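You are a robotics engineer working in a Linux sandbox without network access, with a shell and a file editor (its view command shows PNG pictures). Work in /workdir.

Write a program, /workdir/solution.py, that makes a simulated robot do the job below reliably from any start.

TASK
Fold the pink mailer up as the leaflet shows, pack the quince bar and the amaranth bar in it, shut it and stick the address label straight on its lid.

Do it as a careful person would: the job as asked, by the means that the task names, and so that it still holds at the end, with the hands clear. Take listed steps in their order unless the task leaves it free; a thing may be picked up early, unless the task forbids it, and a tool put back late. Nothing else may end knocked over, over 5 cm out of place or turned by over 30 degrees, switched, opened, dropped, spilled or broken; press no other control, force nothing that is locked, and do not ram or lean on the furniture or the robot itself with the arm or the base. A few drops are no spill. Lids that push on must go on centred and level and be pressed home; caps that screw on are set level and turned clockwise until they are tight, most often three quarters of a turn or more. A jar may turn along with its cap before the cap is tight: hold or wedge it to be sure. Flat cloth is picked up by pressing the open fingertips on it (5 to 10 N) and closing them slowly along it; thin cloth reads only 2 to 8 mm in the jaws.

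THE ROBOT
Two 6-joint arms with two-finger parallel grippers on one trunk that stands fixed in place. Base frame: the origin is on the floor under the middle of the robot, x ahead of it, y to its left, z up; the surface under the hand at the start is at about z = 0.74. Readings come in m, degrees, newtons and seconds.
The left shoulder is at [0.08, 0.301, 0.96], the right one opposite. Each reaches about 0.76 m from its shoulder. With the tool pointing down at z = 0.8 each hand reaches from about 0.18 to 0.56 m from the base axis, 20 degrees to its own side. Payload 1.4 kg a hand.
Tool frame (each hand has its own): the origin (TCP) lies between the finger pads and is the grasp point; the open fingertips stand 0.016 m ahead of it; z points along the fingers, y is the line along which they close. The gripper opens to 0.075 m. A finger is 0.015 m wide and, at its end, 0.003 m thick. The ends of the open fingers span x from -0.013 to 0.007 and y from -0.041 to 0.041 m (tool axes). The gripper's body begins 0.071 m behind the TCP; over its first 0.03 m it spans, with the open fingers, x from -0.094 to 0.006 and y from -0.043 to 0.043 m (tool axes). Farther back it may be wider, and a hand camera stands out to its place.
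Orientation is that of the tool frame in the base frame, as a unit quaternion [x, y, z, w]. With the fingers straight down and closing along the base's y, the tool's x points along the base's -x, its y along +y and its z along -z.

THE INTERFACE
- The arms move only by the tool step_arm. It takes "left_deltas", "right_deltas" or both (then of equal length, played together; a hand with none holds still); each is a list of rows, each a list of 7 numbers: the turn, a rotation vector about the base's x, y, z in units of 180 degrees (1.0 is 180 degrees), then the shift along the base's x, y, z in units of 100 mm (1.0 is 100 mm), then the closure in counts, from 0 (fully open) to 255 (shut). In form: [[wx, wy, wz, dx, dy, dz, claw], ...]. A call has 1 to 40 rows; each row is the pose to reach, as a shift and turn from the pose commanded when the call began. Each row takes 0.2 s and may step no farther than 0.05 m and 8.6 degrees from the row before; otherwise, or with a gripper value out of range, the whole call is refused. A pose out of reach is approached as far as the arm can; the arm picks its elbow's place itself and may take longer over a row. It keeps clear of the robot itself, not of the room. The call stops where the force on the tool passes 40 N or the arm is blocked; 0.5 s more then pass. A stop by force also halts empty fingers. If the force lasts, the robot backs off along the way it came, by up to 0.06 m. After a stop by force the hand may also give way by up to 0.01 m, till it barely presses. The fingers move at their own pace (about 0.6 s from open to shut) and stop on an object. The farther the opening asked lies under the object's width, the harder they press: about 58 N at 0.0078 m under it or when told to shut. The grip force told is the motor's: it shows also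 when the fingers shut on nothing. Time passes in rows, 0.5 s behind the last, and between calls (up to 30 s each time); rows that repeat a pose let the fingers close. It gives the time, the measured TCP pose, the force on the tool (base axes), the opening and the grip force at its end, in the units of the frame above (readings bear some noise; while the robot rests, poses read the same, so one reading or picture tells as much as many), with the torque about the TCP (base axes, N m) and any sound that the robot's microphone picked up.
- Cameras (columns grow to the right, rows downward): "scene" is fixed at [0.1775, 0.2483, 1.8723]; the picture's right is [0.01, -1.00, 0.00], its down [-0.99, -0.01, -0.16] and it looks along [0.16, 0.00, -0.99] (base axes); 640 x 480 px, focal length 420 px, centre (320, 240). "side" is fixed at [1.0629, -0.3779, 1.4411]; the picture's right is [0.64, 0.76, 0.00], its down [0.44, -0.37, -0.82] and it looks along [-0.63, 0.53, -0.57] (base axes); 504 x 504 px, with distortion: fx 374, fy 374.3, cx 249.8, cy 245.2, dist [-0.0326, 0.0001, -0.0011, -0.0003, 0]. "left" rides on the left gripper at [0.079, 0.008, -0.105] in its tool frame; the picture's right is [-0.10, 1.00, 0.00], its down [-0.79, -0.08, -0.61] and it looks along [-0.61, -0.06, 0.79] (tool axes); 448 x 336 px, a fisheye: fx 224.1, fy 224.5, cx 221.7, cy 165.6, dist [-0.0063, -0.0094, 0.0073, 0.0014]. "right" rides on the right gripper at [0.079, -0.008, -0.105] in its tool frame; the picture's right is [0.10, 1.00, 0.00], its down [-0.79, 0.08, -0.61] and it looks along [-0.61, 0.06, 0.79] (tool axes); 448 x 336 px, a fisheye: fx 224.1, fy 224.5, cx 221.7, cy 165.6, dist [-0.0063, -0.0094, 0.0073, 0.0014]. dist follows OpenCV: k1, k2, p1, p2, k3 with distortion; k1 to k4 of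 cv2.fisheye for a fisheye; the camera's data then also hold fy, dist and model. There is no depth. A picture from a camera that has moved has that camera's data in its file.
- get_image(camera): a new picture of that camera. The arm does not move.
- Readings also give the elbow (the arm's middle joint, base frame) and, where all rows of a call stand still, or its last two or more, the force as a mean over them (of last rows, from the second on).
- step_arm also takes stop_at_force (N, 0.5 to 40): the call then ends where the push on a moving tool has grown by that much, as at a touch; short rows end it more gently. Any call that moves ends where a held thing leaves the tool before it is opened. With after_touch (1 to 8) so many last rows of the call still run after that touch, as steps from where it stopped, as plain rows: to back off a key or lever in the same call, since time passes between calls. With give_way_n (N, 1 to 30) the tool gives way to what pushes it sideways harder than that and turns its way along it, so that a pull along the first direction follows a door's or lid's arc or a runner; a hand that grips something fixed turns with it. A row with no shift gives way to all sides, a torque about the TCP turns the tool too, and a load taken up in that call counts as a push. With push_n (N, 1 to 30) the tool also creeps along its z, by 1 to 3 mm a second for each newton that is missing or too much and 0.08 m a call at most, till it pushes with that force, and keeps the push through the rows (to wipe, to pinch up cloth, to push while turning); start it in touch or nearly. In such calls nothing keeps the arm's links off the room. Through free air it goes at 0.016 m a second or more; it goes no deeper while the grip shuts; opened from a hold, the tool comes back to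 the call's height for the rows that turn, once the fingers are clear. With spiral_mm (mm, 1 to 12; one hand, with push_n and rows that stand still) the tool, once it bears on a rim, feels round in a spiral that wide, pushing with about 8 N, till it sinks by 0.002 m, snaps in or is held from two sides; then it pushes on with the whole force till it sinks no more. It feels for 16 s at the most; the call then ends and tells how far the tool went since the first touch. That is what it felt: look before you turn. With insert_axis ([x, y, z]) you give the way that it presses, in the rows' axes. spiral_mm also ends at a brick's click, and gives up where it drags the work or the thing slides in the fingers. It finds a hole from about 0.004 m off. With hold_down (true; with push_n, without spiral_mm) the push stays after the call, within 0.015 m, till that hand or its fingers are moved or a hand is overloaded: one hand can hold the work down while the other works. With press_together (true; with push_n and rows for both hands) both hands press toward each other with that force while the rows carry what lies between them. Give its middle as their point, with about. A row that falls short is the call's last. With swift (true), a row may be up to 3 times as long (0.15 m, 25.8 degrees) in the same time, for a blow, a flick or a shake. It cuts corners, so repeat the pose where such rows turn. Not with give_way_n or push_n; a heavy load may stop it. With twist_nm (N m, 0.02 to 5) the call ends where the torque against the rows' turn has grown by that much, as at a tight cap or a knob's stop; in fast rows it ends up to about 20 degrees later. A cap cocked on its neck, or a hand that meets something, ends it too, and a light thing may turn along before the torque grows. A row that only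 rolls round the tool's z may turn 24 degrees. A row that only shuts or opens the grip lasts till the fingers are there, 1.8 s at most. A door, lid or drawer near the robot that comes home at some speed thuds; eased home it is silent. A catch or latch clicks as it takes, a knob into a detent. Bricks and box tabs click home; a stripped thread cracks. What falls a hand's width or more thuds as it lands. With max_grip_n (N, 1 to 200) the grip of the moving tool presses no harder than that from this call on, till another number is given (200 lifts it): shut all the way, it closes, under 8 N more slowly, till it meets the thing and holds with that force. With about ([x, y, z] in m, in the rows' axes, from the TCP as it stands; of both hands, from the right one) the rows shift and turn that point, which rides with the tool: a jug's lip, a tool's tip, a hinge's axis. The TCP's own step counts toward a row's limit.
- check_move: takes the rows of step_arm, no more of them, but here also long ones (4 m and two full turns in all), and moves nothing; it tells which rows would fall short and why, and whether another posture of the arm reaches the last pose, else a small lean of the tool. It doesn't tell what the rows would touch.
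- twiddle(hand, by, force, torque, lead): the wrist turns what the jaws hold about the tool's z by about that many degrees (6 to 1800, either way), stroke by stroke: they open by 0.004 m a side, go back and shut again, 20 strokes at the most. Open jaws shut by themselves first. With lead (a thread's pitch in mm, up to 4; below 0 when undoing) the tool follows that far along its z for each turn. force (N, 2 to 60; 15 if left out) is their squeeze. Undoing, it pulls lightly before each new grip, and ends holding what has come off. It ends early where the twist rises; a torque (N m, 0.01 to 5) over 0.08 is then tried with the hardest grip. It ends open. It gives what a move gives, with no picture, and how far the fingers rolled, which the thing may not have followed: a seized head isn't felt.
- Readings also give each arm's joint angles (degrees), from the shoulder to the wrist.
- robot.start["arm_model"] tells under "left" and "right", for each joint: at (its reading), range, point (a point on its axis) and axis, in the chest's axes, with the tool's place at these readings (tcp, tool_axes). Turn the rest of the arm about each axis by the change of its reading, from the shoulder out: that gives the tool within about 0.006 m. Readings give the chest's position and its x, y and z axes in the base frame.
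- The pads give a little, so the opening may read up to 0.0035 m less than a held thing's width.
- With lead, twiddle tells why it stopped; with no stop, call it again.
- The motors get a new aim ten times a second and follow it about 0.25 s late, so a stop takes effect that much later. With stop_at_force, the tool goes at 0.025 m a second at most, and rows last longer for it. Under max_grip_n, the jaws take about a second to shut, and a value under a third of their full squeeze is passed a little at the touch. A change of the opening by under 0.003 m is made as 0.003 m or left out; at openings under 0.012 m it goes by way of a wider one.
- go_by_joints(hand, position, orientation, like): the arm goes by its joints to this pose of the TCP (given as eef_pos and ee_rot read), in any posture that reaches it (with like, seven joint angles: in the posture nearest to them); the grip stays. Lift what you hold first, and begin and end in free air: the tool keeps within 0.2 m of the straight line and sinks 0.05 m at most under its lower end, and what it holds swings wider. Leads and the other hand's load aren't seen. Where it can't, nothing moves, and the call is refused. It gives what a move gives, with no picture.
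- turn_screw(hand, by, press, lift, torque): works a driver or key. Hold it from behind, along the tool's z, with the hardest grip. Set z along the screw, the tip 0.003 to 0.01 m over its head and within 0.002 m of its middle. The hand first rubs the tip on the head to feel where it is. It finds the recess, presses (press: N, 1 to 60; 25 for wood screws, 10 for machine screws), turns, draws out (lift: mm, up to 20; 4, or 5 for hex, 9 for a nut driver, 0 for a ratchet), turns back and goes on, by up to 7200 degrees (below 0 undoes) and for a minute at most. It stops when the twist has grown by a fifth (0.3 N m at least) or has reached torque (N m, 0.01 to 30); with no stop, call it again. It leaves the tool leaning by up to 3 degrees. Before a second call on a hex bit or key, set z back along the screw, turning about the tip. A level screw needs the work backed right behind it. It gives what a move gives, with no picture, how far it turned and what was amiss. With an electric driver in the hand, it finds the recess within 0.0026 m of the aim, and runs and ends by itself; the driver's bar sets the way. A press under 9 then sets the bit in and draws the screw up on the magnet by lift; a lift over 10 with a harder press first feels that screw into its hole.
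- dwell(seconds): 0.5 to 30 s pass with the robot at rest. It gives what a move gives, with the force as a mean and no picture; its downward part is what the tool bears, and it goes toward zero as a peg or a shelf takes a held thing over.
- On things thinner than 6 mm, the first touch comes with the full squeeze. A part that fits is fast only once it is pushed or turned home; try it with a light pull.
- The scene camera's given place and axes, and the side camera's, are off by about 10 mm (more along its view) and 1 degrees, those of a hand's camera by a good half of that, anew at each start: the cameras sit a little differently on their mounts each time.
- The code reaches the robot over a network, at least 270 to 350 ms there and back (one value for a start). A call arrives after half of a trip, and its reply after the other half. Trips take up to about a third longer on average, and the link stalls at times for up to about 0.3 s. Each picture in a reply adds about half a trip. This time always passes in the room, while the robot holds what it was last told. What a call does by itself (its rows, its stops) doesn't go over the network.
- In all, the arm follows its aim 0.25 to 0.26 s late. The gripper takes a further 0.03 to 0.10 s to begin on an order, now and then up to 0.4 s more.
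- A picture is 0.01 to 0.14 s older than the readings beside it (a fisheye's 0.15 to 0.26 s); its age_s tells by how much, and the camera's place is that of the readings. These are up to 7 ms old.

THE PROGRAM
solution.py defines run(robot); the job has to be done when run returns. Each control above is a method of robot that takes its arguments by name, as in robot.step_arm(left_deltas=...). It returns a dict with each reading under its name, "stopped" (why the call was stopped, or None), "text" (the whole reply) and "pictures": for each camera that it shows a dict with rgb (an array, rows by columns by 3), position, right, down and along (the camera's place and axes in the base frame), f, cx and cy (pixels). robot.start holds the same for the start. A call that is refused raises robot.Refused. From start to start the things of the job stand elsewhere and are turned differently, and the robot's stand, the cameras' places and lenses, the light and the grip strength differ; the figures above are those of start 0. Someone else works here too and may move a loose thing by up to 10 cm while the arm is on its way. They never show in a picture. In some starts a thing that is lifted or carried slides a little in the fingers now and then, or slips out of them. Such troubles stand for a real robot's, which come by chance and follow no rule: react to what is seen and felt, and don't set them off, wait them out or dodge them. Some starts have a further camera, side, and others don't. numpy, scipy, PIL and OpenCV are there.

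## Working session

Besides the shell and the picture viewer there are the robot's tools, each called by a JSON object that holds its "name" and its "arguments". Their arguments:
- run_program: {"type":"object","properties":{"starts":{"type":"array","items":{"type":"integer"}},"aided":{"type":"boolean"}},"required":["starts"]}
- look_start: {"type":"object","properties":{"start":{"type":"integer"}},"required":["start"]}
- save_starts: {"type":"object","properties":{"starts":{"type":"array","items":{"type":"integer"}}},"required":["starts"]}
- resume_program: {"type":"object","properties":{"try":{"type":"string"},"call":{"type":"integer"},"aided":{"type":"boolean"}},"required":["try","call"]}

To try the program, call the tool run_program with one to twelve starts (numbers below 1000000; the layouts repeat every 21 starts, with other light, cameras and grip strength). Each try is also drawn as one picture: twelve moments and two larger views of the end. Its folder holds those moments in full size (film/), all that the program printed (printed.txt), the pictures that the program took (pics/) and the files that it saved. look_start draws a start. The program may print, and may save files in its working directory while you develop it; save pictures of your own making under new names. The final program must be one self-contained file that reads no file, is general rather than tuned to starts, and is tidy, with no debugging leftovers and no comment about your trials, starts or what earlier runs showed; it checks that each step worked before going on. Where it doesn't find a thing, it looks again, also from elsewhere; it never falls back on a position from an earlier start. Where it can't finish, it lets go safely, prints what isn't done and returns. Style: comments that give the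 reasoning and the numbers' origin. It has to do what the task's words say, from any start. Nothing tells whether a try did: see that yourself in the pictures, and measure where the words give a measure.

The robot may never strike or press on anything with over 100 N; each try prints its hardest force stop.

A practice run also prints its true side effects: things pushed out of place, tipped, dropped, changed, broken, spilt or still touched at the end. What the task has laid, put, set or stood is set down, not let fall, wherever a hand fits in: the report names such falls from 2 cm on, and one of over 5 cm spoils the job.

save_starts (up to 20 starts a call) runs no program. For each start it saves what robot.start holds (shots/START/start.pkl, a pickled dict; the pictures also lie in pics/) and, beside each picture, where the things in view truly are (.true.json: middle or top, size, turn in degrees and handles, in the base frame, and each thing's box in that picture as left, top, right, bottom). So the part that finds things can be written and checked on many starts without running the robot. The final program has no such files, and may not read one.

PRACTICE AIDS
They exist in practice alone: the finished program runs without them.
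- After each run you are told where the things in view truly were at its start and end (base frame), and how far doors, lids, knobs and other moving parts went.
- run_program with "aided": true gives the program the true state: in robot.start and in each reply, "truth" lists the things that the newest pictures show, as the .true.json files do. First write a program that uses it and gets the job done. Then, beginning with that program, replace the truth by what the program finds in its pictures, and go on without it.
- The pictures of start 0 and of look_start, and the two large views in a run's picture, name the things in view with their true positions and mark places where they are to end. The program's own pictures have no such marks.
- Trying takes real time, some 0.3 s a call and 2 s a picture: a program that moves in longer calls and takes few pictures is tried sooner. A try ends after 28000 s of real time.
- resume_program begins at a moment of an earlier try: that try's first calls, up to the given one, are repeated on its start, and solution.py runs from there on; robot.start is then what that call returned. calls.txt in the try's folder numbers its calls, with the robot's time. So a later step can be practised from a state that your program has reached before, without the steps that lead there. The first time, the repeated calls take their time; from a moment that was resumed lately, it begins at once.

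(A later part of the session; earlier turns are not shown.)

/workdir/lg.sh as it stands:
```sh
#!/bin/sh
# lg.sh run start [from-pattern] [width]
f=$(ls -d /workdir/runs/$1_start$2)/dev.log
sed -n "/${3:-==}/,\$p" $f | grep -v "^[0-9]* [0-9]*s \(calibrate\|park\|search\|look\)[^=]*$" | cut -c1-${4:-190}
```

View /workdir/runs/081_start1/film.png

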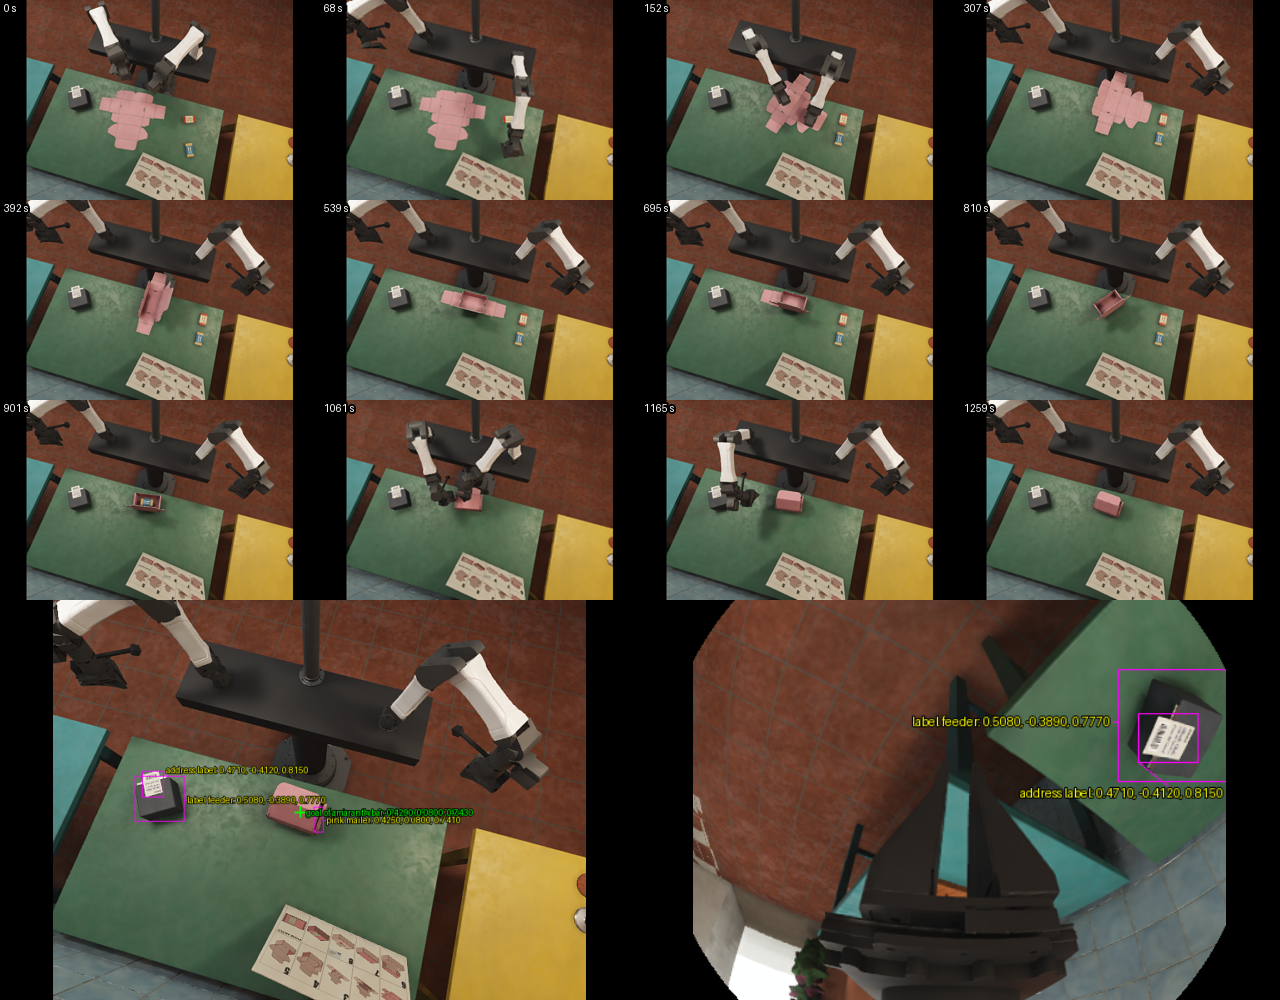

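```bash
cd /workdir && for r in "081 6" "081 17" "079 13" "079 4" "079 2"; do echo "#### $r"; ./lg.sh $r "== shut the lid" 150 | sed '/== stick/,$d' | grep -v "back_off\|settle" | sed 's/quince=([^)]*)//; s/amaranth=([^)]*)//; s/shut_lid://' | cut -d' ' -f3- | paste -sd'|' ; done
```

```text
#### 081 6
the lid (call 322)| look {'x': 397, 'y': 72, 'yaw': -80, 'lid': 2} true (401, 72, -81) {'lid': 0}|1551 L[30,83,161]w0f3 R[84,0,80]w0f3 |1554 R[84,-5,67]w0f21 RI=85|1557 L[30,10,129]w0f7 back=91 lid=37|1557 L[29,-9,93]w0f4 lid=71|1560 L[27,-39,191]w0f5 lid=37|1563 L[28,-84,46]w0f9 lid=86 tuck=50|1568 L[32,-83,29]w0f35 tuck=60|1568 L[29,-80,65]w0f3 lid=82 tuck=46|1568 L[30,-33,88]w0f4 tuck=29|1568 L[32,-9,93]w0f4 lid=76|1569 |1570 L[29,-19,125]w65f2 lid=56|1574 L[30,-13,115]w56f4 lid=67|1574 L[32,-2,113]w45f4 |1574 L[32,-12,95]w45f3 lid=85|1575 L[32,-34,79]w67f7 tuck=39|1577 L[29,-39,141]w67f2 lid=56 tuck=30|1578 L[1,-27,136]w0f3 R[129,1,114]w0f5 lid=52|1579 L[0,-32,75]w0f10  LT=91 lid=88 LI=88 tuck=24|1580 L[-2,-35,71]w0f23 tuck=13|1581 L[-110,-29,168]w0f2 R[189,9,130]w0f2 box=(400,74,-81)  lid=54 tuck=22| look {'x': 391, 'y': 73, 'yaw': -79, 'lid': 56} true (400, 74, -81) {'lid': 54}| TROUBLE the lid does not stay shut [] 1589| BACK OFF| look {'x': 384, 'y': 72, 'yaw': -81, 'lid': 12} true (400, 74, -81) {'lid': 54}|1551 L[27,82,161]w0f3 R[84,-1,78]w0f6 |1554 R[85,-4,68]w0f20 |1557 L[25,6,123]w0f5 |1557 L[27,-9,89]w0f3 lid=77|1560 L[28,-41,192]w0f5 lid=54|1563 L[24,-85,42]w0f4 tuck=27|1568 L[29,-88,22]w0f4 |1568 L[29,-73,69]w0f3 lid=44|1568 L[30,-30,90]w0f2 lid=31 tuck=24|1568 L[29,-11,91]w0f2 |1569 |1570 L[28,-25,126]w65f4 back=87 lid=9 tuck=127|1574 L[28,-17,114]w56f3 tuck=133|1574 L[28,-9,107]w45f3 |1574 L[29,-16,91]w45f1 lid=22|1575 L[29,-42,72]w68f5 lid=37 tuck=130|1577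 L[28,-43,141]w68f2 lid=10 tuck=90|1578 L[1,-31,137]w0f2 R[131,0,114]w0f2 lid=21 tuck=84|1579 L[-1,-34,73]w0f2 box=(405,76,-82)   lid=44 tuck=108|1580 L[-15,-45,61]w0f3 box=(407,78,-83)  tuck=100|1581 L[-110,-30,169]w0f2 R[190,10,129]w0f4  lid=26 tuck=76| look {'x': 404, 'y': 78, 'yaw': -83, 'lid': 100} true (408, 78, -83) {'lid': 26}
#### 081 17
the lid (call 329)| look {'x': 421, 'y': 68, 'yaw': -81, 'lid': 1} true (419, 72, -80) {'lid': -1}|1551 L[30,84,160]w0f3 R[84,-1,79]w0f4 |1554 R[84,-6,67]w0f23 |1557 L[29,12,128]w0f5 lid=36 back=91|1557 L[29,-8,92]w0f4 lid=72|1560 L[28,-40,190]w0f5 lid=37|1563 L[29,-83,46]w0f9 tuck=47 lid=86|1568 L[33,-92,21]w0f4 tuck=44|1568 L[31,-84,63]w0f5 tuck=61 lid=67 back=87|1568 L[30,-36,88]w0f4 tuck=108 lid=37|1568 L[30,-13,90]w0f4 tuck=126 lid=29|1569 |1570 L[28,-19,124]w66f2 tuck=75 lid=44|1574 L[27,-15,113]w56f3 tuck=94 lid=53|1574 L[27,-12,105]w45f1 tuck=116 lid=58|1574 L[28,-20,88]w45f2 tuck=112 lid=72|1575 L[31,-35,76]w67f3 tuck=100 lid=77 back=90|1577 L[28,-39,141]w67f3 |1578 L[-1,-29,136]w0f1 R[130,0,113]w0f2 |1579 L[-1,-31,72]w0f6 tuck=89 lid=91|1580 L[-2,-32,68]w0f17 |1581 L[-110,-29,171]w0f4 R[190,11,130]w0f3 | look {'x': 419, 'y': 68, 'yaw': -82, 'lid': 134} true (420, 73, -81) {'lid': 92}
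#### 079 13
the lid (call 423)| look {'x': 409, 'y': 69, 'yaw': -82, 'lid': 0} true (410, 71, -81) {'lid': -2}|1542 L[29,82,161]w0f2 R[83,0,80]w0f5 |1545 R[85,-5,67]w0f18 RI=85 RT=95|1548 L[29,12,128]w0f6 lid=36|1548 L[29,-7,92]w0f5 RW=89 lid=72|1551 L[28,-40,189]w0f3 lid=37|1554 L[29,-83,48]w0f10 lid=86 tuck=49|1559 L[39,-85,30]w0f13 tuck=61|1559 L[34,-81,66]w0f6  lid=65 tuck=70|1559 L[33,-34,90]w0f3 lid=37 tuck=115|1559 L[32,-14,91]w0f7 lid=30 tuck=131|1560 |1561 L[28,-18,125]w65f4 lid=43 tuck=78|1565 L[28,-16,113]w56f6 lid=51 tuck=97|1565 L[27,-11,106]w45f1 lid=56 tuck=120|1565 L[29,-19,88]w45f4 lid=67|1566 L[31,-32,76]w67f3 lid=75 tuck=102|1568 L[28,-38,141]w67f4 |1569 L[0,-28,136]w0f2 R[129,1,114]w0f2 |1570 L[-1,-31,73]w0f3 lid=90 tuck=90|1571 L[-2,-32,68]w0f16 |1572 L[0,-30,128]w0f4 R[189,-21,140]w0f3 | look {'x': 409, 'y': 68, 'yaw': -83, 'lid': 87} true (410, 71, -81) {'lid': 91}
#### 079 4
the lid (call 345)| look {'x': 398, 'y': 68, 'yaw': -80, 'lid': 0} true (395, 67, -80) {'lid': -2}|1542 L[28,85,161]w0f3 R[84,-2,80]w0f4 |1545 R[84,-5,67]w0f20 RI=85 RT=94|1548 L[29,12,128]w0f7 lid=36|1548 L[28,-7,91]w0f6 lid=72|1551 L[28,-40,190]w0f1 lid=37|1554 L[26,-81,46]w0f14 lid=86 tuck=52|1559 L[30,-75,43]w0f4 STOP stopped in row 4 (left hand): the force on the tool passed its limit at 45 N (the readings are from afte| TROUBLE stopped in row 4 (left hand): the force on the tool passed its limit at 45 N (the readings are from after the stop); the commanded pose is | BACK OFF| look {'x': 413, 'y': 70, 'yaw': -77, 'lid': 56} true (416, 69, -81) {'lid': 52}|1542 L[28,84,160]w0f4 R[84,-1,80]w0f4 |1545 R[84,-5,67]w0f18 |1548 L[25,5,123]w0f3 |1548 L[26,-8,88]w0f2 lid=77|1551 L[28,-40,190]w0f4 lid=52|1554 L[26,-86,42]w0f6 lid=86 tuck=47|1559 L[29,-79,31]w0f31 tuck=60|1559 L[31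,-82,63]w0f5 lid=70|1559 L[33,-38,88]w0f4 lid=41 tuck=107|1559 L[34,-16,90]w0f3 lid=34 tuck=125|1560 |1561 L[27,-17,124]w65f1 lid=44 tuck=74|1565 L[27,-14,113]w56f4 lid=53 tuck=87|1565 L[27,-12,108]w45f4 lid=56 tuck=106|1565 L[28,-18,89]w45f3 lid=70|1566 L[30,-36,75]w68f5 lid=80 tuck=98|1568 L[27,-39,141]w68f1 |1569 L[0,-29,135]w0f3 R[130,0,114]w0f1 |1570 L[-1,-31,73]w0f3 lid=90 tuck=90 LI=89|1571 L[-2,-33,67]w0f14 |1572 L[0,-30,129]w0f3 R[190,-19,140]w0f3 | look {'x': 419, 'y': 71, 'yaw': -81, 'lid': 67} true (416, 70, -81) {'lid': 92}| TROUBLE the lid does not stay shut [] 1577| BACK OFF
#### 079 2
the lid (call 354)| look {'x': 398, 'y': 70, 'yaw': -80, 'lid': 0} true (400, 72, -80) {'lid': -1}|1542 L[27,83,160]w0f1 R[84,-1,82]w0f3 |1545 R[84,-5,66]w0f20 RT=95 RI=84|1548 L[30,13,128]w0f6 back=91 lid=34|1548 L[29,-7,93]w0f4 lid=69|1551 L[29,-41,191]w0f6 lid=37|1554 L[29,-83,47]w0f12 lid=86 tuck=51|1559 L[37,-88,24]w0f5 tuck=57|1559 L[34,-81,67]w0f5 back=88 lid=65 tuck=70|1559 L[33,-37,89]w0f3 lid=39 tuck=114|1559 L[33,-15,89]w0f5 lid=33 tuck=132|1560 |1561 L[29,-17,124]w66f2 lid=43 tuck=78|1565 L[28,-15,113]w56f3 lid=51 tuck=95|1565 L[27,-11,107]w45f3 lid=56 tuck=120|1565 L[29,-20,90]w45f3 lid=67 tuck=117|1566 L[31,-35,77]w68f3 lid=75 tuck=102|1568 L[27,-39,141]w68f1 LT=81|1569 L[1,-28,135]w0f3 R[130,2,113]w0f6 |1570 L[0,-31,73]w0f3 lid=90 tuck=90|1571 L[-1,-33,67]w0f17 back=91|1572 L[0,-29,130]w0f2 R[188,-17,140]w0f3 | look {'x': 397, 'y': 70, 'yaw': -80, 'lid': 66} true (400, 72, -80) {'lid': 91}| TROUBLE the lid does not stay shut [] 1577| BACK OFF| look {'x': 397, 'y': 70, 'yaw': -80, 'lid': 98} true (400, 72, -80) {'lid': 91}|1542 L[28,85,160]w0f4 R[85,-1,80]w0f3 |1545 R[86,-5,66]w0f19 |1548 L[27,5,123]w0f3 |1548 L[26,-9,86]w0f2 |1551 L[29,-41,190]w0f4 |1554 L[24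,-86,42]w0f3 |1559 L[29,-87,23]w0f4 |1559 L[29,-71,67]w0f3 |1559 L[31,-30,91]w0f3 |1559 L[30,-10,92]w0f3 |1560 |1561 L[28,-18,125]w65f3 |1565 L[30,-8,115]w56f6 |1565 L[30,-2,111]w45f4 |1565 L[29,-15,92]w45f3 |1566 L[28,-39,72]w67f4 |1568 L[26,-40,141]w67f2 |1569 L[0,-28,135]w0f2 R[129,1,114]w0f3 |1570 L[0,-30,73]w0f2 |1571 L[-2,-32,67]w0f14 |1572 L[0,-30,131]w0f2 R[191,-18,141]w0f3 | look {'x': 397, 'y': 70, 'yaw': -81, 'lid': 82} true (400, 73, -80) {'lid': 91}
```

```bash
cd /workdir && ./lg.sh 081 6 "== stick the label" 190 | sed 's/quince=([^)]*)//; s/amaranth=([^)]*)//' | head -40; for r in "081 1" "081 6" "081 17"; do echo "### $r"; ./lg.sh $r | grep "look {\|==\|TROUBLE" | sed "s/'//g" | cut -c1-110 | awk '/^==/{printf "\n%s ",$0; next}{sub(/^ *look /,""); printf "%s; ",$0}' | sed 's/x: //g; s/y: //g; s/yaw: //g' ; done
```

```text
== stick the label on (call 379)
   found the label [428.0, -375.0, 24.0, 97.0]
   look {'x': 404, 'y': 78, 'yaw': -83} true (408, 78, -83) {}
382 1105s turn_box:1618<stick_label R[75,-72,25]w0f5 box=(422,84,-77)   back=90 lid=45 tuck=90
383 1110s turn_box:1619<stick_label R[110,-50,109]w0f2 box=(455,96,-58)   lid=37 tuck=76
   look {'x': 450, 'y': 97, 'yaw': -57} true (455, 96, -58) {}
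386 1118s peel_label:1631<stick_label R[414,-317,145]w52f2 
387 1118s peel_label:1632<stick_label right 
388 1121s peel_label:1644<stick_label R[381,-318,82]w52f2 
389 1122s peel_label:1645<stick_label R[386,-295,82]w52f1 
390 1126s peel_label:1647<stick_label R[386,-303,84]w0f4 label=(434,-377,823,-66)
391 1130s peel_label:1650<stick_label R[381,-342,196]w0f2 label=(392,-400,917,-67,'tilt44')
392 1130s peel_label:1651<stick_label right 
393 1138s stick_label:1673 L[-110,64,158]w0f2 R[17,-6,134]w0f3 box=(445,170,-46)   label=(479,81,854,-58,'tilt51') RW=97 lid=50
394 1142s stick_label:1675 R[18,-23,84]w0f2 box=(449,177,-44)   label=(474,72,825,-58,'tilt1') RW=91 lid=62 tuck=90
395 1144s stick_label:1677 L[5,31,100]w0f5 box=(452,176,-46)   label=(470,69,820,-59,'tilt3') lid=68 tuck=80
396 1146s press:1670<stick_label L[18,28,88]w0f21 box=(454,174,-47,'tilt4')   label=(474,65,819,-60,'tilt4') RW=95 lid=76 tu
397 1147s press:1671<stick_label L[19,27,83]w0f28 box=(456,173,-48,'tilt7')   label=(477,62,819,-60,'tilt4')
398 1149s stick_label:1679 R[22,-23,82]w14f0 STOP stopped in row 2 (left hand): the force on the tool passed its limit at 40 N (the readings are from after the stop); the commanded pose is n
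   TROUBLE stopped in row 2 (left hand): the force on the tool passed its limit at 40 N (the readings are from after the stop); the commanded pose is now the measured one [] 720
   BACK OFF
399 1150s back_off:922 L[28,29,88]w12f2 R[22,-23,82]w26f1 box=(461,162,-51)   label=(469,41,779,-112,'tilt60')
400 1153s back_off:928 L[-81,89,140]w12f2 label=(470,41,778,-109,'tilt58') lid=63
401 1156s back_off:928 R[106,-107,152]w26f3 label=(457,35,741,-103,'tilt1') lid=43
403 1163s settle:761<back_off 
404 1164s settle:761<back_off 
   found the label [90.0, -384.0, 85.0, 81.0]
   look {'x': 455, 'y': 162, 'yaw': -51} true (460, 163, -51) {}
   TROUBLE the label lies out of reach [] 1613
   BACK OFF
407 1168s back_off:922 L[-458,47,210]w24f1 R[390,-644,210]w38f1 
408 1169s back_off:928 L[-458,47,210]w24f1 
409 1170s back_off:928 R[390,-644,210]w38f1 
410 1171s settle:761<back_off 
411 1172s settle:761<back_off 
   found the label [90.0, -384.0, 85.0, 82.0]
   look {'x': 455, 'y': 162, 'yaw': -51} true (460, 163, -51) {}
   TROUBLE the label lies out of reach [] 1613
   BACK OFF
414 1176s back_off:922 L[-458,45,210]w36f2 R[393,-642,210]w50f0 
### 081 1

== find the blank (call 0) 
== set the bars aside (call 29) 
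== bring the blank within reach (call 53) {456, -28, -83} true (464, -27, -83) {}; {456, -28, -83} true (464, -27, -83) {}; {387, 70, -16} true (393, 71, -16) {}; {387, 70, -16} true (393, 71, -16) {}; {375, 76, -8} true (381, 76, -7) {}; {375, 76, -8} true (381, 76, -7) {}; {380, 78, -4} true (386, 79, -3) {}; 
== start the folds (call 115) {378, 79, -3, base: 4, front: -7, back: 3} true (386, 79, -3) {base: None, front: 0, back: ; {376, 91, -2, base: 14, front: 16, back: 12} true (385, 93, -2, tilt15) {base: None, front:; 
== raise the back wall (call 130) {376, 91, -2, base: 14, front: 16, back: 13} true (385, 93, -2, tilt15) {base: None, front:; {376, 87, -2, base: -1, front: 21, back: 81} true (385, 89, -3) {base: None, front: 16, bac; 
== raise the front wall (call 142) {376, 87, -2, front: 21, back: 82} true (385, 89, -3) {front: 16, back: 84}; {375, 92, 0, front: 84, back: 73} true (384, 93, -1) {front: 83, back: 76}; 
== fold the ears (call 153) {375, 91, 0, front: 85, back: 73} true (384, 93, -1) {front: 83, back: 76}; {384, 99, -54} true (393, 100, -54) {}; {388, 104, -90} true (397, 105, -90) {}; 
== fold the left side wall (call 197) {387, 104, -89, LO: 3, LT: -2, LI: 0} true (395, 106, -89) {LO: 0, LT: 0, LI: 0}; 
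== fold the right side wall (call 227) {366, 106, -82, RO: 3, RT: 23, RI: 1} true (391, 106, -89) {RO: 0, RT: 0, RI: 0}; {360, 107, -81} true (392, 111, -90) {}; {387, 119, -90} true (392, 117, -90) {}; {383, 103, -89} true (392, 102, -90) {}; 
== pack the quince bar (call 275) {359, 102, -86, lid: -15} true (388, 102, -89) {lid: -4}; {405, 81, -37} true (412, 81, -38) {}; 
== pack the amaranth bar (call 294) {405, 80, -37, lid: 0} true (412, 80, -38) {lid: -4}; 
== fold the right wing (call 306) {406, 82, -38, lid: 0} true (412, 80, -38) {lid: -4}; {382, 64, -77} true (406, 67, -81) {}; {400, 74, -80} true (403, 72, -81) {}; 
== fold the left wing (call 330) {399, 79, -78, lid: 5} true (403, 76, -80) {lid: -2}; 
== shut the lid (call 341) {397, 78, -76, lid: 12} true (401, 76, -79) {lid: -1}; {382, 77, -77, lid: 54} true (398, 77, -80) {lid: 54};    TROUBLE the lid does not stay shut [] 1589; {375, 76, -79, lid: 34} true (398, 77, -80) {lid: 54}; {389, 80, -79, lid: 26} true (405, 81, -82) {lid: 27};    TROUBLE the lid does not stay shut [] 1589; {385, 81, -81, lid: 28} true (405, 81, -82) {lid: 27}; {413, 79, -95, lid: 43} true (425, 80, -94) {lid: 28};    TROUBLE the lid does not stay shut [] 1589; ### 081 6

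== find the blank (call 0) 
== set the bars aside (call 29) 
== bring the blank within reach (call 53) {471, 4, -137} true (473, 4, -137) {}; {471, 4, -137} true (473, 4, -137) {}; {363, 82, -61} true (365, 82, -61) {}; {363, 82, -61} true (365, 82, -61) {}; {376, 81, -6} true (378, 82, -6) {}; {376, 81, -6} true (378, 82, -6) {}; {383, 78, 0} true (385, 78, -1) {}; 
== start the folds (call 115) {382, 78, -1, base: 0, front: 2, back: -1} true (385, 78, -1) {base: None, front: 0, back: ; {380, 92, 1, base: 13, front: 17, back: 12} true (383, 93, 1, tilt14) {base: None, front: 1; 
== raise the back wall (call 130) {380, 92, 1, base: 13, front: 16, back: 12} true (383, 93, 1, tilt14) {base: None, front: 1; {380, 91, 1, base: 0, front: 16, back: 89} true (383, 91, 1) {base: None, front: 16, back: ; 
== raise the front wall (call 143) {380, 91, 1, front: 16, back: 74} true (383, 91, 1) {front: 16, back: 88}; {379, 98, 4, front: 81, back: 75} true (382, 98, 4) {front: 81, back: 75}; 
== fold the ears (call 153) {379, 98, 4, front: 81, back: 75} true (382, 98, 4) {front: 81, back: 75}; {387, 101, -59} true (391, 101, -59) {}; {390, 104, -90} true (393, 104, -90) {}; 
== fold the left side wall (call 197) {388, 104, -89, LO: 11, LT: -24, LI: 13} true (393, 104, -90) {LO: 0, LT: 0, LI: 0}; 
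== fold the right side wall (call 227) {389, 106, -89, RO: -3, RT: -1, RI: 7} true (391, 106, -89) {RO: 0, RT: 0, RI: 0}; 
== pack the quince bar (call 262) {387, 106, -89, lid: 0} true (390, 106, -89) {lid: 0}; {406, 78, -38} true (410, 79, -38) {}; 
== pack the amaranth bar (call 281) {406, 78, -38, lid: 0} true (409, 79, -38) {lid: 0}; 
== fold the right wing (call 293) {406, 78, -38, lid: 0} true (409, 79, -38) {lid: 0}; {398, 70, -81} true (401, 70, -81) {}; 
== fold the left wing (call 311) {397, 72, -81, lid: 1} true (401, 72, -81) {lid: -1}; 
== shut the lid (call 322) {397, 72, -80, lid: 2} true (401, 72, -81) {lid: 0}; {391, 73, -79, lid: 56} true (400, 74, -81) {lid: 54};    TROUBLE the lid does not stay shut [] 1589; {384, 72, -81, lid: 12} true (400, 74, -81) {lid: 54}; {404, 78, -83, lid: 100} true (408, 78, -83) {lid: 26}; 
== stick the label on (call 379) {404, 78, -83} true (408, 78, -83) {}; {450, 97, -57} true (455, 96, -58) {};    TROUBLE stopped in row 2 (left hand): the force on the tool passed its limit at 40 N (the readings are from; {455, 162, -51} true (460, 163, -51) {};    TROUBLE the label lies out of reach [] 1613; {455, 162, -51} true (460, 163, -51) {};    TROUBLE the label lies out of reach [] 1613; ### 081 17

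== find the blank (call 0) 
== set the bars aside (call 29) 
== bring the blank within reach (call 53) {505, -19, 135} true (504, -13, 136) {}; {505, -19, 135} true (504, -13, 136) {}; {445, 78, 77} true (443, 85, 78) {}; {445, 78, 77} true (443, 85, 78) {}; {436, 74, 49} true (433, 81, 50) {}; {436, 74, 49} true (433, 81, 50) {}; {413, 78, 24} true (410, 85, 25) {}; {412, 78, 24} true (410, 85, 25) {}; {415, 82, 11} true (413, 88, 11) {}; {416, 82, 11} true (413, 88, 11) {}; {425, 82, 4} true (423, 89, 5) {}; 
== start the folds (call 127) {424, 85, 5, base: -1, front: 9, back: -1} true (423, 89, 5) {base: None, front: 0, back: 0; {421, 95, 6, base: 15, front: 18, back: 14} true (420, 101, 6, tilt15) {base: None, front: ; 
== raise the back wall (call 142) {422, 95, 6, base: 15, front: 18, back: 14} true (420, 101, 6, tilt15) {base: None, front: ; {422, 94, 7, base: -1, front: 17, back: 85} true (420, 98, 7) {base: None, front: 18, back:; 
== raise the front wall (call 154) {422, 94, 7, front: 16, back: 86} true (420, 98, 7) {front: 18, back: 86}; {421, 95, 7, front: 86, back: 74} true (420, 99, 8) {front: 86, back: 74}; 
== fold the ears (call 165) {421, 95, 7, front: 86, back: 74} true (420, 99, 8) {front: 86, back: 74}; {425, 101, -51} true (424, 106, -51) {}; {428, 106, -90} true (426, 111, -90) {}; 
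== fold the left side wall (call 209) {427, 107, -89, LO: -3, LT: 6, LI: 0} true (425, 111, -89) {LO: 0, LT: 0, LI: 0}; 
== fold the right side wall (call 239) {430, 108, -89, RO: -3, RT: 9, RI: -6} true (426, 112, -89) {RO: 0, RT: 0, RI: 0}; 
== pack the quince bar (call 269) {430, 106, -89, lid: 1} true (426, 110, -89) {lid: -1}; {421, 80, -38} true (420, 84, -38) {}; 
== pack the amaranth bar (call 288) {420, 79, -38, lid: -1} true (419, 83, -37) {lid: -1}; 
== fold the right wing (call 300) {420, 79, -38, lid: -1} true (419, 83, -37) {lid: -1}; {420, 69, -81} true (419, 73, -81) {}; 
== fold the left wing (call 318) {420, 68, -81, lid: 1} true (419, 73, -81) {lid: 0}; 
== shut the lid (call 329) {421, 68, -81, lid: 1} true (419, 72, -80) {lid: -1}; {419, 68, -82, lid: 134} true (420, 73, -81) {lid: 92}; 
== stick the label on (call 355) {420, 68, -82} true (420, 73, -81) {}; {454, 79, -63} true (453, 84, -62) {}; 
```

```bash
cd /workdir && cat src/b_mailer.py src/c_vision.py; cat tmp/v1.py
```

```text
# -------------------------------------------------------------------------------------- the mailer

# The blank as measured in hand-camera pictures, in mm from the middle of the base: x toward the
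# right side wall, y toward the lid. A mailer's state is a dict with the base's x, y and yaw and with
# the fold angle of each panel that is not flat. The base has an angle too: while the back crease is
# only slightly bent, the lid's side may outweigh the base and rock it off the table.
CARD = 3
PLACE = ('x', 'y', 'yaw')
Panel = namedtuple('Panel', 'parent hinge axis outline')


def describe_blank():
    def both_halves(half):
        return half + [(-x, y) for x, y in half[::-1] if x]

    panels = {
        'base': Panel(None, (0, 51.5), -X, both_halves([(88.3, -51.5), (88.3, 51.5)])),
        'front': Panel('base', (0, -51.5), -X, both_halves(
            [(0, -107.7), (5.5, -109.2), (9.5, -113.2), (11, -118.7), (85, -118.7), (85, -51.5)])),
        'back': Panel('base', (0, 51.5), X, both_halves([(85, 51.5), (85, 119.4)])),
        'lid': Panel('back', (0, 119.4), X, both_halves([(77, 119.4), (77, 218.9)])),
        'tuck': Panel('lid', (0, 218.9), X, both_halves(
            [(73, 218.9), (73, 260), (70.3, 270), (63, 277.3), (53, 280)]))}
    ear = [(85, 54), (128, 54.5), (131.8, 58), (131.8, 101.5), (106, 115.5), (85, 117)]
    wing = [(77, 120.5), (88, 121.5), (98, 125), (115, 138), (127, 151), (136, 162), (136, 190), (77, 211.5)]
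    for side, s in SIGN.items():
        for name, parent, outline in (
                ('outer', 'base', [(88.3, -53), (156.4, -53), (156.4, 53), (88.3, 53)]),
                ('top', f'{side} outer', [(156.4, -48), (163, -48), (163, 48), (156.4, 48)]),
                ('inner', f'{side} top', [(163, -48), (228.2, -46), (228.2, 46), (163, 48)]),
                ('front ear', 'front', [(x, -y) for x, y in ear]), ('back ear', 'back', ear),
                ('wing', 'lid', wing)):
            panels[f'{side} {name}'] = Panel(parent, (s * outline[0][0], 0), -s * Y,
                                             [(s * x, y) for x, y in outline])
    return panels


def rim_points(outline):
    """Points 6 mm apart along an outline, anticlockwise, and its direction at each."""
    corners = np.c_[outline, np.zeros(len(outline))] / 1000
    if np.cross(corners, np.roll(corners, -1, 0)).sum() < 0:
        corners = corners[::-1]
    points, directions = [], []
    for a, b in zip(corners, np.roll(corners, -1, 0)):
        length = np.linalg.norm(b - a)
        count = max(1, round(length / 0.006))
        points += [a + (b - a) * (k + 0.5) / count for k in range(count)]
        directions += [(b - a) / length] * count
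    return np.array(points), np.array(directions)


PANELS = describe_blank()
RIMS = {name: rim_points(panel.outline) for name, panel in PANELS.items()}


def box_pose(state):
    return standing(*(state[key] for key in PLACE))


def panel_poses(state):
    """For each panel, the pose that takes a point of the flat blank to its place in the room."""
    poses = {None: compose(box_pose(state), (Z * CARD / 2000, np.eye(3)))}
    for name, panel in PANELS.items():
        hinge = np.array([*panel.hinge, 0]) / 1000
        fold = rotation(panel.axis * state[name]) if state.get(name) else np.eye(3)
        poses[name] = compose(poses[panel.parent], (hinge - fold @ hinge, fold))
    del poses[None]
    return poses


def faces(state):
    """Both faces of all panels as polygons, with corners at most 12 mm apart to follow a fisheye."""
    polygons = []
    for name, (origin, axes) in panel_poses(state).items():
        corners = np.c_[PANELS[name].outline, np.zeros(len(PANELS[name].outline))]
        points = np.concatenate([np.linspace(a, b, int(np.linalg.norm(b - a) / 12) + 1, endpoint=False)
                                 for a, b in zip(corners, np.roll(corners, -1, 0))])
        polygons += [(points + Z * z) / 1000 @ axes.T + origin for z in (-CARD / 2, CARD / 2)]
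    return polygons


# ------------------------------------------------------------------------------------------ vision

BARS = {'quince bar': (20, 'red', 'cream'), 'amaranth bar': (18, 'tan', 'blue')}    # height, ends, band
FEEDER_TOP = TABLE + 0.075
Found = namedtuple('Found', 'x y yaw score')


class Picture:
    """A camera's picture with its lens, its pose and a mask for each colour that matters."""

    def __init__(self, data):
        self.lens = data
        axes = np.column_stack([data['right'], data['down'], data['along']])
        self.pose = self.told = np.array(data['position'], float), Rotation.from_matrix(axes).as_matrix()
        self.reading = self.basis = self.mount = None       # a hand camera's link to its arm
        self.rgb = cv2.GaussianBlur(data['rgb'].astype(np.float32), (0, 0), 0.7)
        # The table is the white balance: its green is scaled to one fixed colour in every picture.
        red, blue, _ = self.chroma()
        table = (red < -0.03) & (blue < -0.03)
        if table.sum() > 3000:
            self.rgb *= np.float32([72, 97, 72]) / np.median(self.rgb[table], axis=0)
        red, blue, light = self.chroma()
        green = (red < -0.03) & (blue < -0.015)
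        self.colour = {
            'green': green,
            'pink': (red > 0.045) & (red < 0.24) & (blue > -0.03) & (light > 170),
            'floor': (red > 0.1) & (blue < -0.035),
            'red': (red > 0.17) & (blue < -0.035),
            'tan': (red > 0.01) & (red < 0.16) & (blue < -0.085),
            'blue': (red < -0.02) & (blue > 0.012),
            'cream': (abs(red - 0.025) < 0.05) & (abs(blue + 0.045) < 0.045) & (light > 330),
            'white': (abs(red - 0.005) < 0.04) & (abs(blue + 0.02) < 0.04) & (light > 380),
            'dark': ~green & (abs(red) < 0.05) & (light < 300)}
        # The black gripper fills a hand camera's picture from row 130 down, and tells nothing.
        self.shown = np.ones(green.shape, np.float32)
        if data.get('model') == 'fisheye':
            self.shown[130:] = ~self.colour['dark'][130:]

    def chroma(self):
        light = self.rgb.sum(2) + 30
        return (self.rgb[..., 0] - self.rgb[..., 1]) / light, (self.rgb[..., 2] - self.rgb[..., 1]) / light, light

    def any_of(self, *colours):
        return np.any([self.colour[name] for name in colours], axis=0).astype(np.float32) * self.shown

    def only(self, *colours):
        """Evidence for a thing of these colours: 1 where they show, -1 where anything else does."""
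        return 2 * self.any_of(*colours) - self.shown

    def project(self, points, pose=None):
        place, axes = pose or self.pose
        x, y, z = np.moveaxis((points - place) @ axes, -1, 0)
        if self.lens.get('model') == 'fisheye':
            radius = np.hypot(x, y) + 1e-12
            angle = np.arctan2(radius, z)
            scale = angle * np.polyval([*self.lens['dist'][::-1], 1], np.minimum(angle, 1.4) ** 2) / radius
        else:
            scale = 1 / np.maximum(z, 1e-3)
        return np.stack([self.lens['f'] * x * scale + self.lens['cx'],
                         self.lens.get('fy', self.lens['f']) * y * scale + self.lens['cy']], -1)

    def on_plane(self, image, plane, cells, step):
        """The image as it lies on the plane z = 0 of a pose, `cells` steps to each side of its origin."""
        line = np.arange(-cells, cells + 1) * step
        points = plane[0] + line[None, :, None] * plane[1][:, 0] + line[:, None, None] * plane[1][:, 1]
        pixels = self.project(points).astype(np.float32)
        return cv2.remap(image, pixels[..., 0], pixels[..., 1], cv2.INTER_LINEAR)

    def match(self, layers, plane, reach, yaws, step):
        """Slides and turns a thing over a plane to where it covers the most evidence.

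        Each layer is an evidence image and the polygons of the thing that should cover it. Gives the
        shift and turn in the plane, and the mean evidence there.
        """
        eye = compose(inverse(plane), self.pose)[0]

        def shadow(points, yaw):
            points = points @ rotation(Z * yaw).T
            return (eye + (points - eye) * (eye[2] / np.maximum(eye[2] - points[:, 2:], 0.02)))[:, :2] / step

        corners = np.concatenate([polygon for _, polygons in layers for polygon in polygons])
        half = int(max(abs(shadow(corners, yaw)).max() for yaw in yaws)) + 2
        slack = round(reach / step)
        views = [self.on_plane(image, plane, half + slack, step) for image, _ in layers]
        best = Found(0, 0, 0, -np.inf)
        for yaw in yaws:
            means = []
            for view, (_, polygons) in zip(views, layers):
                mask = np.zeros((2 * half + 1,) * 2, np.uint8)
                for polygon in polygons:
                    outline = np.round((shadow(polygon, yaw) + half) * 8).astype(np.int32)
                    cv2.fillPoly(mask, [outline if len(outline) > 8 else cv2.convexHull(outline)], 1, shift=3)
                means.append(cv2.matchTemplate(view, np.float32(mask / mask.sum()), cv2.TM_CCORR))
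            # The worst layer counts most, so that a wide patch of one colour does not pass for the thing.
            _, score, _, (column, row) = cv2.minMaxLoc(0.6 * np.mean(means, 0) + 0.4 * np.min(means, 0))
            if score > best.score:
                best = Found((column - slack) * step, (row - slack) * step, yaw, score)
        return best

    def find(self, layers, height, near, reach, turn, step=0.003):
        """A level thing within `reach` and `turn` of near = (x, y, yaw): first coarsely, then finely."""
        x, y, yaw = near[:3]
        for reach, yaws, step in ((reach, span(-turn, turn, 5), step), (3 * step, span(-5, 5, 0.7), step / 3)):
            found = self.match(layers, standing(x, y, 0, height), reach, yaw + yaws, step)
            x, y, yaw = x + found.x, y + found.y, found.yaw
        return Found(x, y, wrap(yaw), found.score)

    def find_table(self):
        """The table's corners in mm: the rectangle round the wide green patches, which leaves out its legs."""
        view = np.uint8(self.on_plane(self.any_of('green'), standing(0.5, 0, 0), 200, 0.004) > 0.5)
        view = cv2.morphologyEx(view, cv2.MORPH_OPEN, np.ones((15, 15), np.uint8))
        if not view.any():
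            raise Trouble('the table is not in view')
        return np.float32(cv2.boxPoints(cv2.minAreaRect(cv2.findNonZero(view))) * 4 + (-300, -800))

    def find_mailer(self, state, reach, turn):
        polygons = [polygon - Z * TABLE for polygon in faces({**state, 'x': 0, 'y': 0, 'yaw': 0})]
        evidence = self.any_of('pink') - self.any_of('green', 'floor')
        return self.find([(evidence, polygons)], TABLE, [state[key] for key in PLACE], reach, turn, 0.006)

    def find_bar(self, name, near, reach, floor=0):
        """A bar (85 x 46 mm with a 54 mm paper band) that lies `floor` mm over the table."""
        height, ends, band = BARS[name]
        layers = [(self.shown - 2 * self.any_of('green', 'pink'), [block((-42.5, 42.5), (-23, 23), (-height, 0))]),
                  (self.only(ends), [block((s * 28, s * 42), (-22, 22)) for s in (-1, 1)]),
                  (self.any_of(band) * 1.3 - self.any_of(ends, 'green', 'pink'), [block((-26, 26), (-22, 22))])]
        return self.find(layers, TABLE + (floor + height) / 1000, (*near[:2], 0), reach, 90)

    def find_label(self, near, reach, turn):
        """The label (80 x 56 mm) on its black feeder; its yaw points from its free end into the feeder."""
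        feeder = [block((-8, 100), (s * 32, s * 56)) for s in (-1, 1)] + [block((44, 100), (-32, 32))]
        layers = [(self.only('white', 'cream'), [block((-40, 40), (-28, 28))]), (self.only('dark'), feeder)]
        return self.find(layers, FEEDER_TOP, near, reach, turn)

    def cover(self, state, pose=None):
        """The mask of the mailer as this picture would show it, at twice the picture's size."""
        mask = np.zeros(np.multiply(self.shown.shape, 2), np.uint8)
        for polygon in faces(state):
            pixels = np.clip(self.project(polygon, pose), -2000, 2000) * 2 + 0.5
            cv2.fillPoly(mask, [np.round(pixels * 8).astype(np.int32)], 1, shift=3)
        return mask

    def misfit(self, state):
        """The area where picture and state disagree, as a share of the pink area that they agree on."""
        mask = self.cover(state)[::2, ::2]
        around = cv2.dilate(mask, np.ones((51, 51), np.uint8)) - mask
        pink = self.any_of('pink')
        return ((self.any_of('green', 'floor') * mask).sum() + (pink * around).sum()) / ((pink * mask).sum() + 1)

    def outline(self, state, pose):
        """The points of the panels' rims that have the table behind them, with their pixels and normals."""
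        mask = self.cover(state, pose)
        size = np.array(self.shown.shape[::-1])
        parts = []
        for name, (origin, axes) in panel_poses(state).items():
            def pixels_of(local):
                return self.project(local @ axes.T + origin, pose)

            points, directions = RIMS[name]
            pixels = pixels_of(points)
            normals = (pixels_of(points + directions * 1e-3) - pixels)[:, ::-1] * (1, -1)
            normals /= np.linalg.norm(normals, axis=1, keepdims=True) + 1e-9
            outward = pixels_of(points + np.cross(directions, Z) * 1e-3) - pixels
            normals *= np.sign((outward * normals).sum(1))[:, None]
            # Of the card's two faces, the one that shows farther out makes the outline.
            face = np.sign(((pixels_of(points + Z * 1e-3) - pixels) * normals).sum(1))
            points = points + face[:, None] * Z * CARD / 2000
            pixels = pixels_of(points)
            free = np.all((pixels > 3) & (pixels < size - 4), axis=1)
            for distance in (1.5, 4):
                column, row = np.clip(np.round((pixels + normals * distance) * 2 + 0.5), 0, 2 * size - 1).T
                free &= mask[row.astype(int), column.astype(int)] == 0
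            parts.append((np.full(free.sum(), name), points[free], pixels[free], normals[free]))
        return [np.concatenate(column) for column in zip(*parts)]

    def edges(self, state, pose, reach):
        """Pairs the outline with the nearest pink edges, within `reach` pixels along its normals.

        Gives a function that tells, for another state and camera pose, how far each pair lies apart.
        """
        names, points, pixels, normals = self.outline(state, pose)
        if not len(names):
            raise Trouble('the mailer is out of view')
        steps = np.arange(-reach - 5, reach + 5.01, 0.5)
        lines = (pixels[:, None] + steps[None, :, None] * normals[:, None]).astype(np.float32)
        pink, bare, rgb = (cv2.remap(image, lines[..., 0], lines[..., 1], cv2.INTER_LINEAR)
                           for image in (self.any_of('pink'), self.any_of('green', 'floor'), self.rgb))
        pink, bare, k = pink > 0.5, bare > 0.5, np.arange(10, len(steps) - 10)
        edge = pink[:, k - 4] & pink[:, k] & ~pink[:, k + 1] & ~pink[:, k + 5] & (bare[:, k + 4] | bare[:, k + 6])
        nearest, seen = k[np.where(edge, abs(steps[k]), np.inf).argmin(1)], edge.any(1)
        # Within 3 pixels of that change, the share of the inner colour gives the edge to a fraction.
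        window = rgb[np.arange(len(lines))[:, None], nearest[:, None] + np.arange(-6, 7)]
        window = window - window[:, -1:]
        share = (window * window[:, :1]).sum(2) / ((window[:, :1] ** 2).sum(2) + 1e-6)
        targets = pixels + normals * (steps[nearest] - 3.25 + np.clip(share, 0, 1).sum(1) / 2)[:, None]
        names, points, targets, normals = names[seen], points[seen], targets[seen], normals[seen]
        groups = {name: names == name for name in set(names)}

        def distances(state, pose):
            poses, world = panel_poses(state), np.empty_like(points)
            for name, rows in groups.items():
                world[rows] = points[rows] @ poses[name][1].T + poses[name][0]
            return ((self.project(world, pose) - targets) * normals).sum(1)

        return distances


def fit_mailer(pictures, state, free, reaches=(12, 8, 5, 3, 3)):
    """Fits the entries `free` of a state to the outline in these pictures, by ever nearer edges."""
    units = np.array([1e-3 if key in ('x', 'y') else 1 for key in free])
    x = first = np.array([state.get(key, 0) for key in free]) / units

    def state_at(x):
        return {**state, **dict(zip(free, x * units))}

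    for reach in reaches:
        fits = [(picture.edges(state_at(x), picture.pose, reach), picture.pose) for picture in pictures]
        # The pull toward the first guess is weak; it holds only what the pictures do not show.
        x, _ = least_squares(lambda x: np.concatenate(
            [distances(state_at(x), pose) for distances, pose in fits] + [(x - first) * reach / 150]), x, reach / 6, 2)
    return state_at(x)


def fit_camera(picture, state):
    """The camera's pose by the flat blank's outline, and its covariance; None without a clear fit."""
    x, doubt = np.zeros(6), np.array([15, 15, 15, 4, 4, 4])
    for reach in (18, 12, 8, 5, 3, 3):
        distances = picture.edges(state, nudged(picture.pose, x), reach)
        x, information = least_squares(
            lambda x: np.r_[distances(state, nudged(picture.pose, x)), x / doubt * reach / 6], x, reach / 6, 2)
    misfit = abs(distances(state, nudged(picture.pose, x)))
    if len(misfit) < 50 or np.median(misfit) > 0.7:
        return None
    return nudged(picture.pose, x), np.linalg.inv(information) * 0.8 ** 2


def find_fingertips(pictures, guesses):
    """The pixel of each open finger's end: the top of what stays dark in all of a hand's pictures."""
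    brightest = np.max([picture.lens['rgb'].max(2) for picture in pictures], 0).astype(np.float32)
    found = []
    for left, top in guesses.astype(int) - 22:
        window = cv2.resize(brightest[top:top + 60, left:left + 45], None, fx=4, fy=4)
        dark = window < (np.percentile(window, 4) + np.median(window[:120])) / 2
        _, patches, sizes, _ = cv2.connectedComponentsWithStats(dark.astype(np.uint8))
        finger = 1 + np.argmax(sizes[1:, cv2.CC_STAT_AREA])
        row = sizes[finger, cv2.CC_STAT_TOP]
        columns = np.nonzero(patches[row + 8] == finger)[0]
        found.append((left + (columns.mean() + 0.5) / 4 - 0.5, top + row / 4 - 0.5))
    return np.array(found)


import sys,pickle,glob,json,re; sys.path.insert(0,'/workdir')
from main import *
from PIL import Image
def pic(run,n,cam,C):
    f=f'runs/{run}/pics/{n:03d}_{cam}'; j=f+'.json'
    if not glob.glob(j): j=f'runs/{run}/pics/000_{cam}.json'
    d=json.load(open(j)); d['rgb']=np.array(Image.open(f+'.png').convert('RGB')); p=Picture(d); p.pose=C.camera_pose(p,C.errors[cam]); return p
def job(run,n):
    j=Job.__new__(Job); j.__dict__.update(pickle.load(open(f'runs/{run}/state_{n}.pkl','rb'))); return j
```

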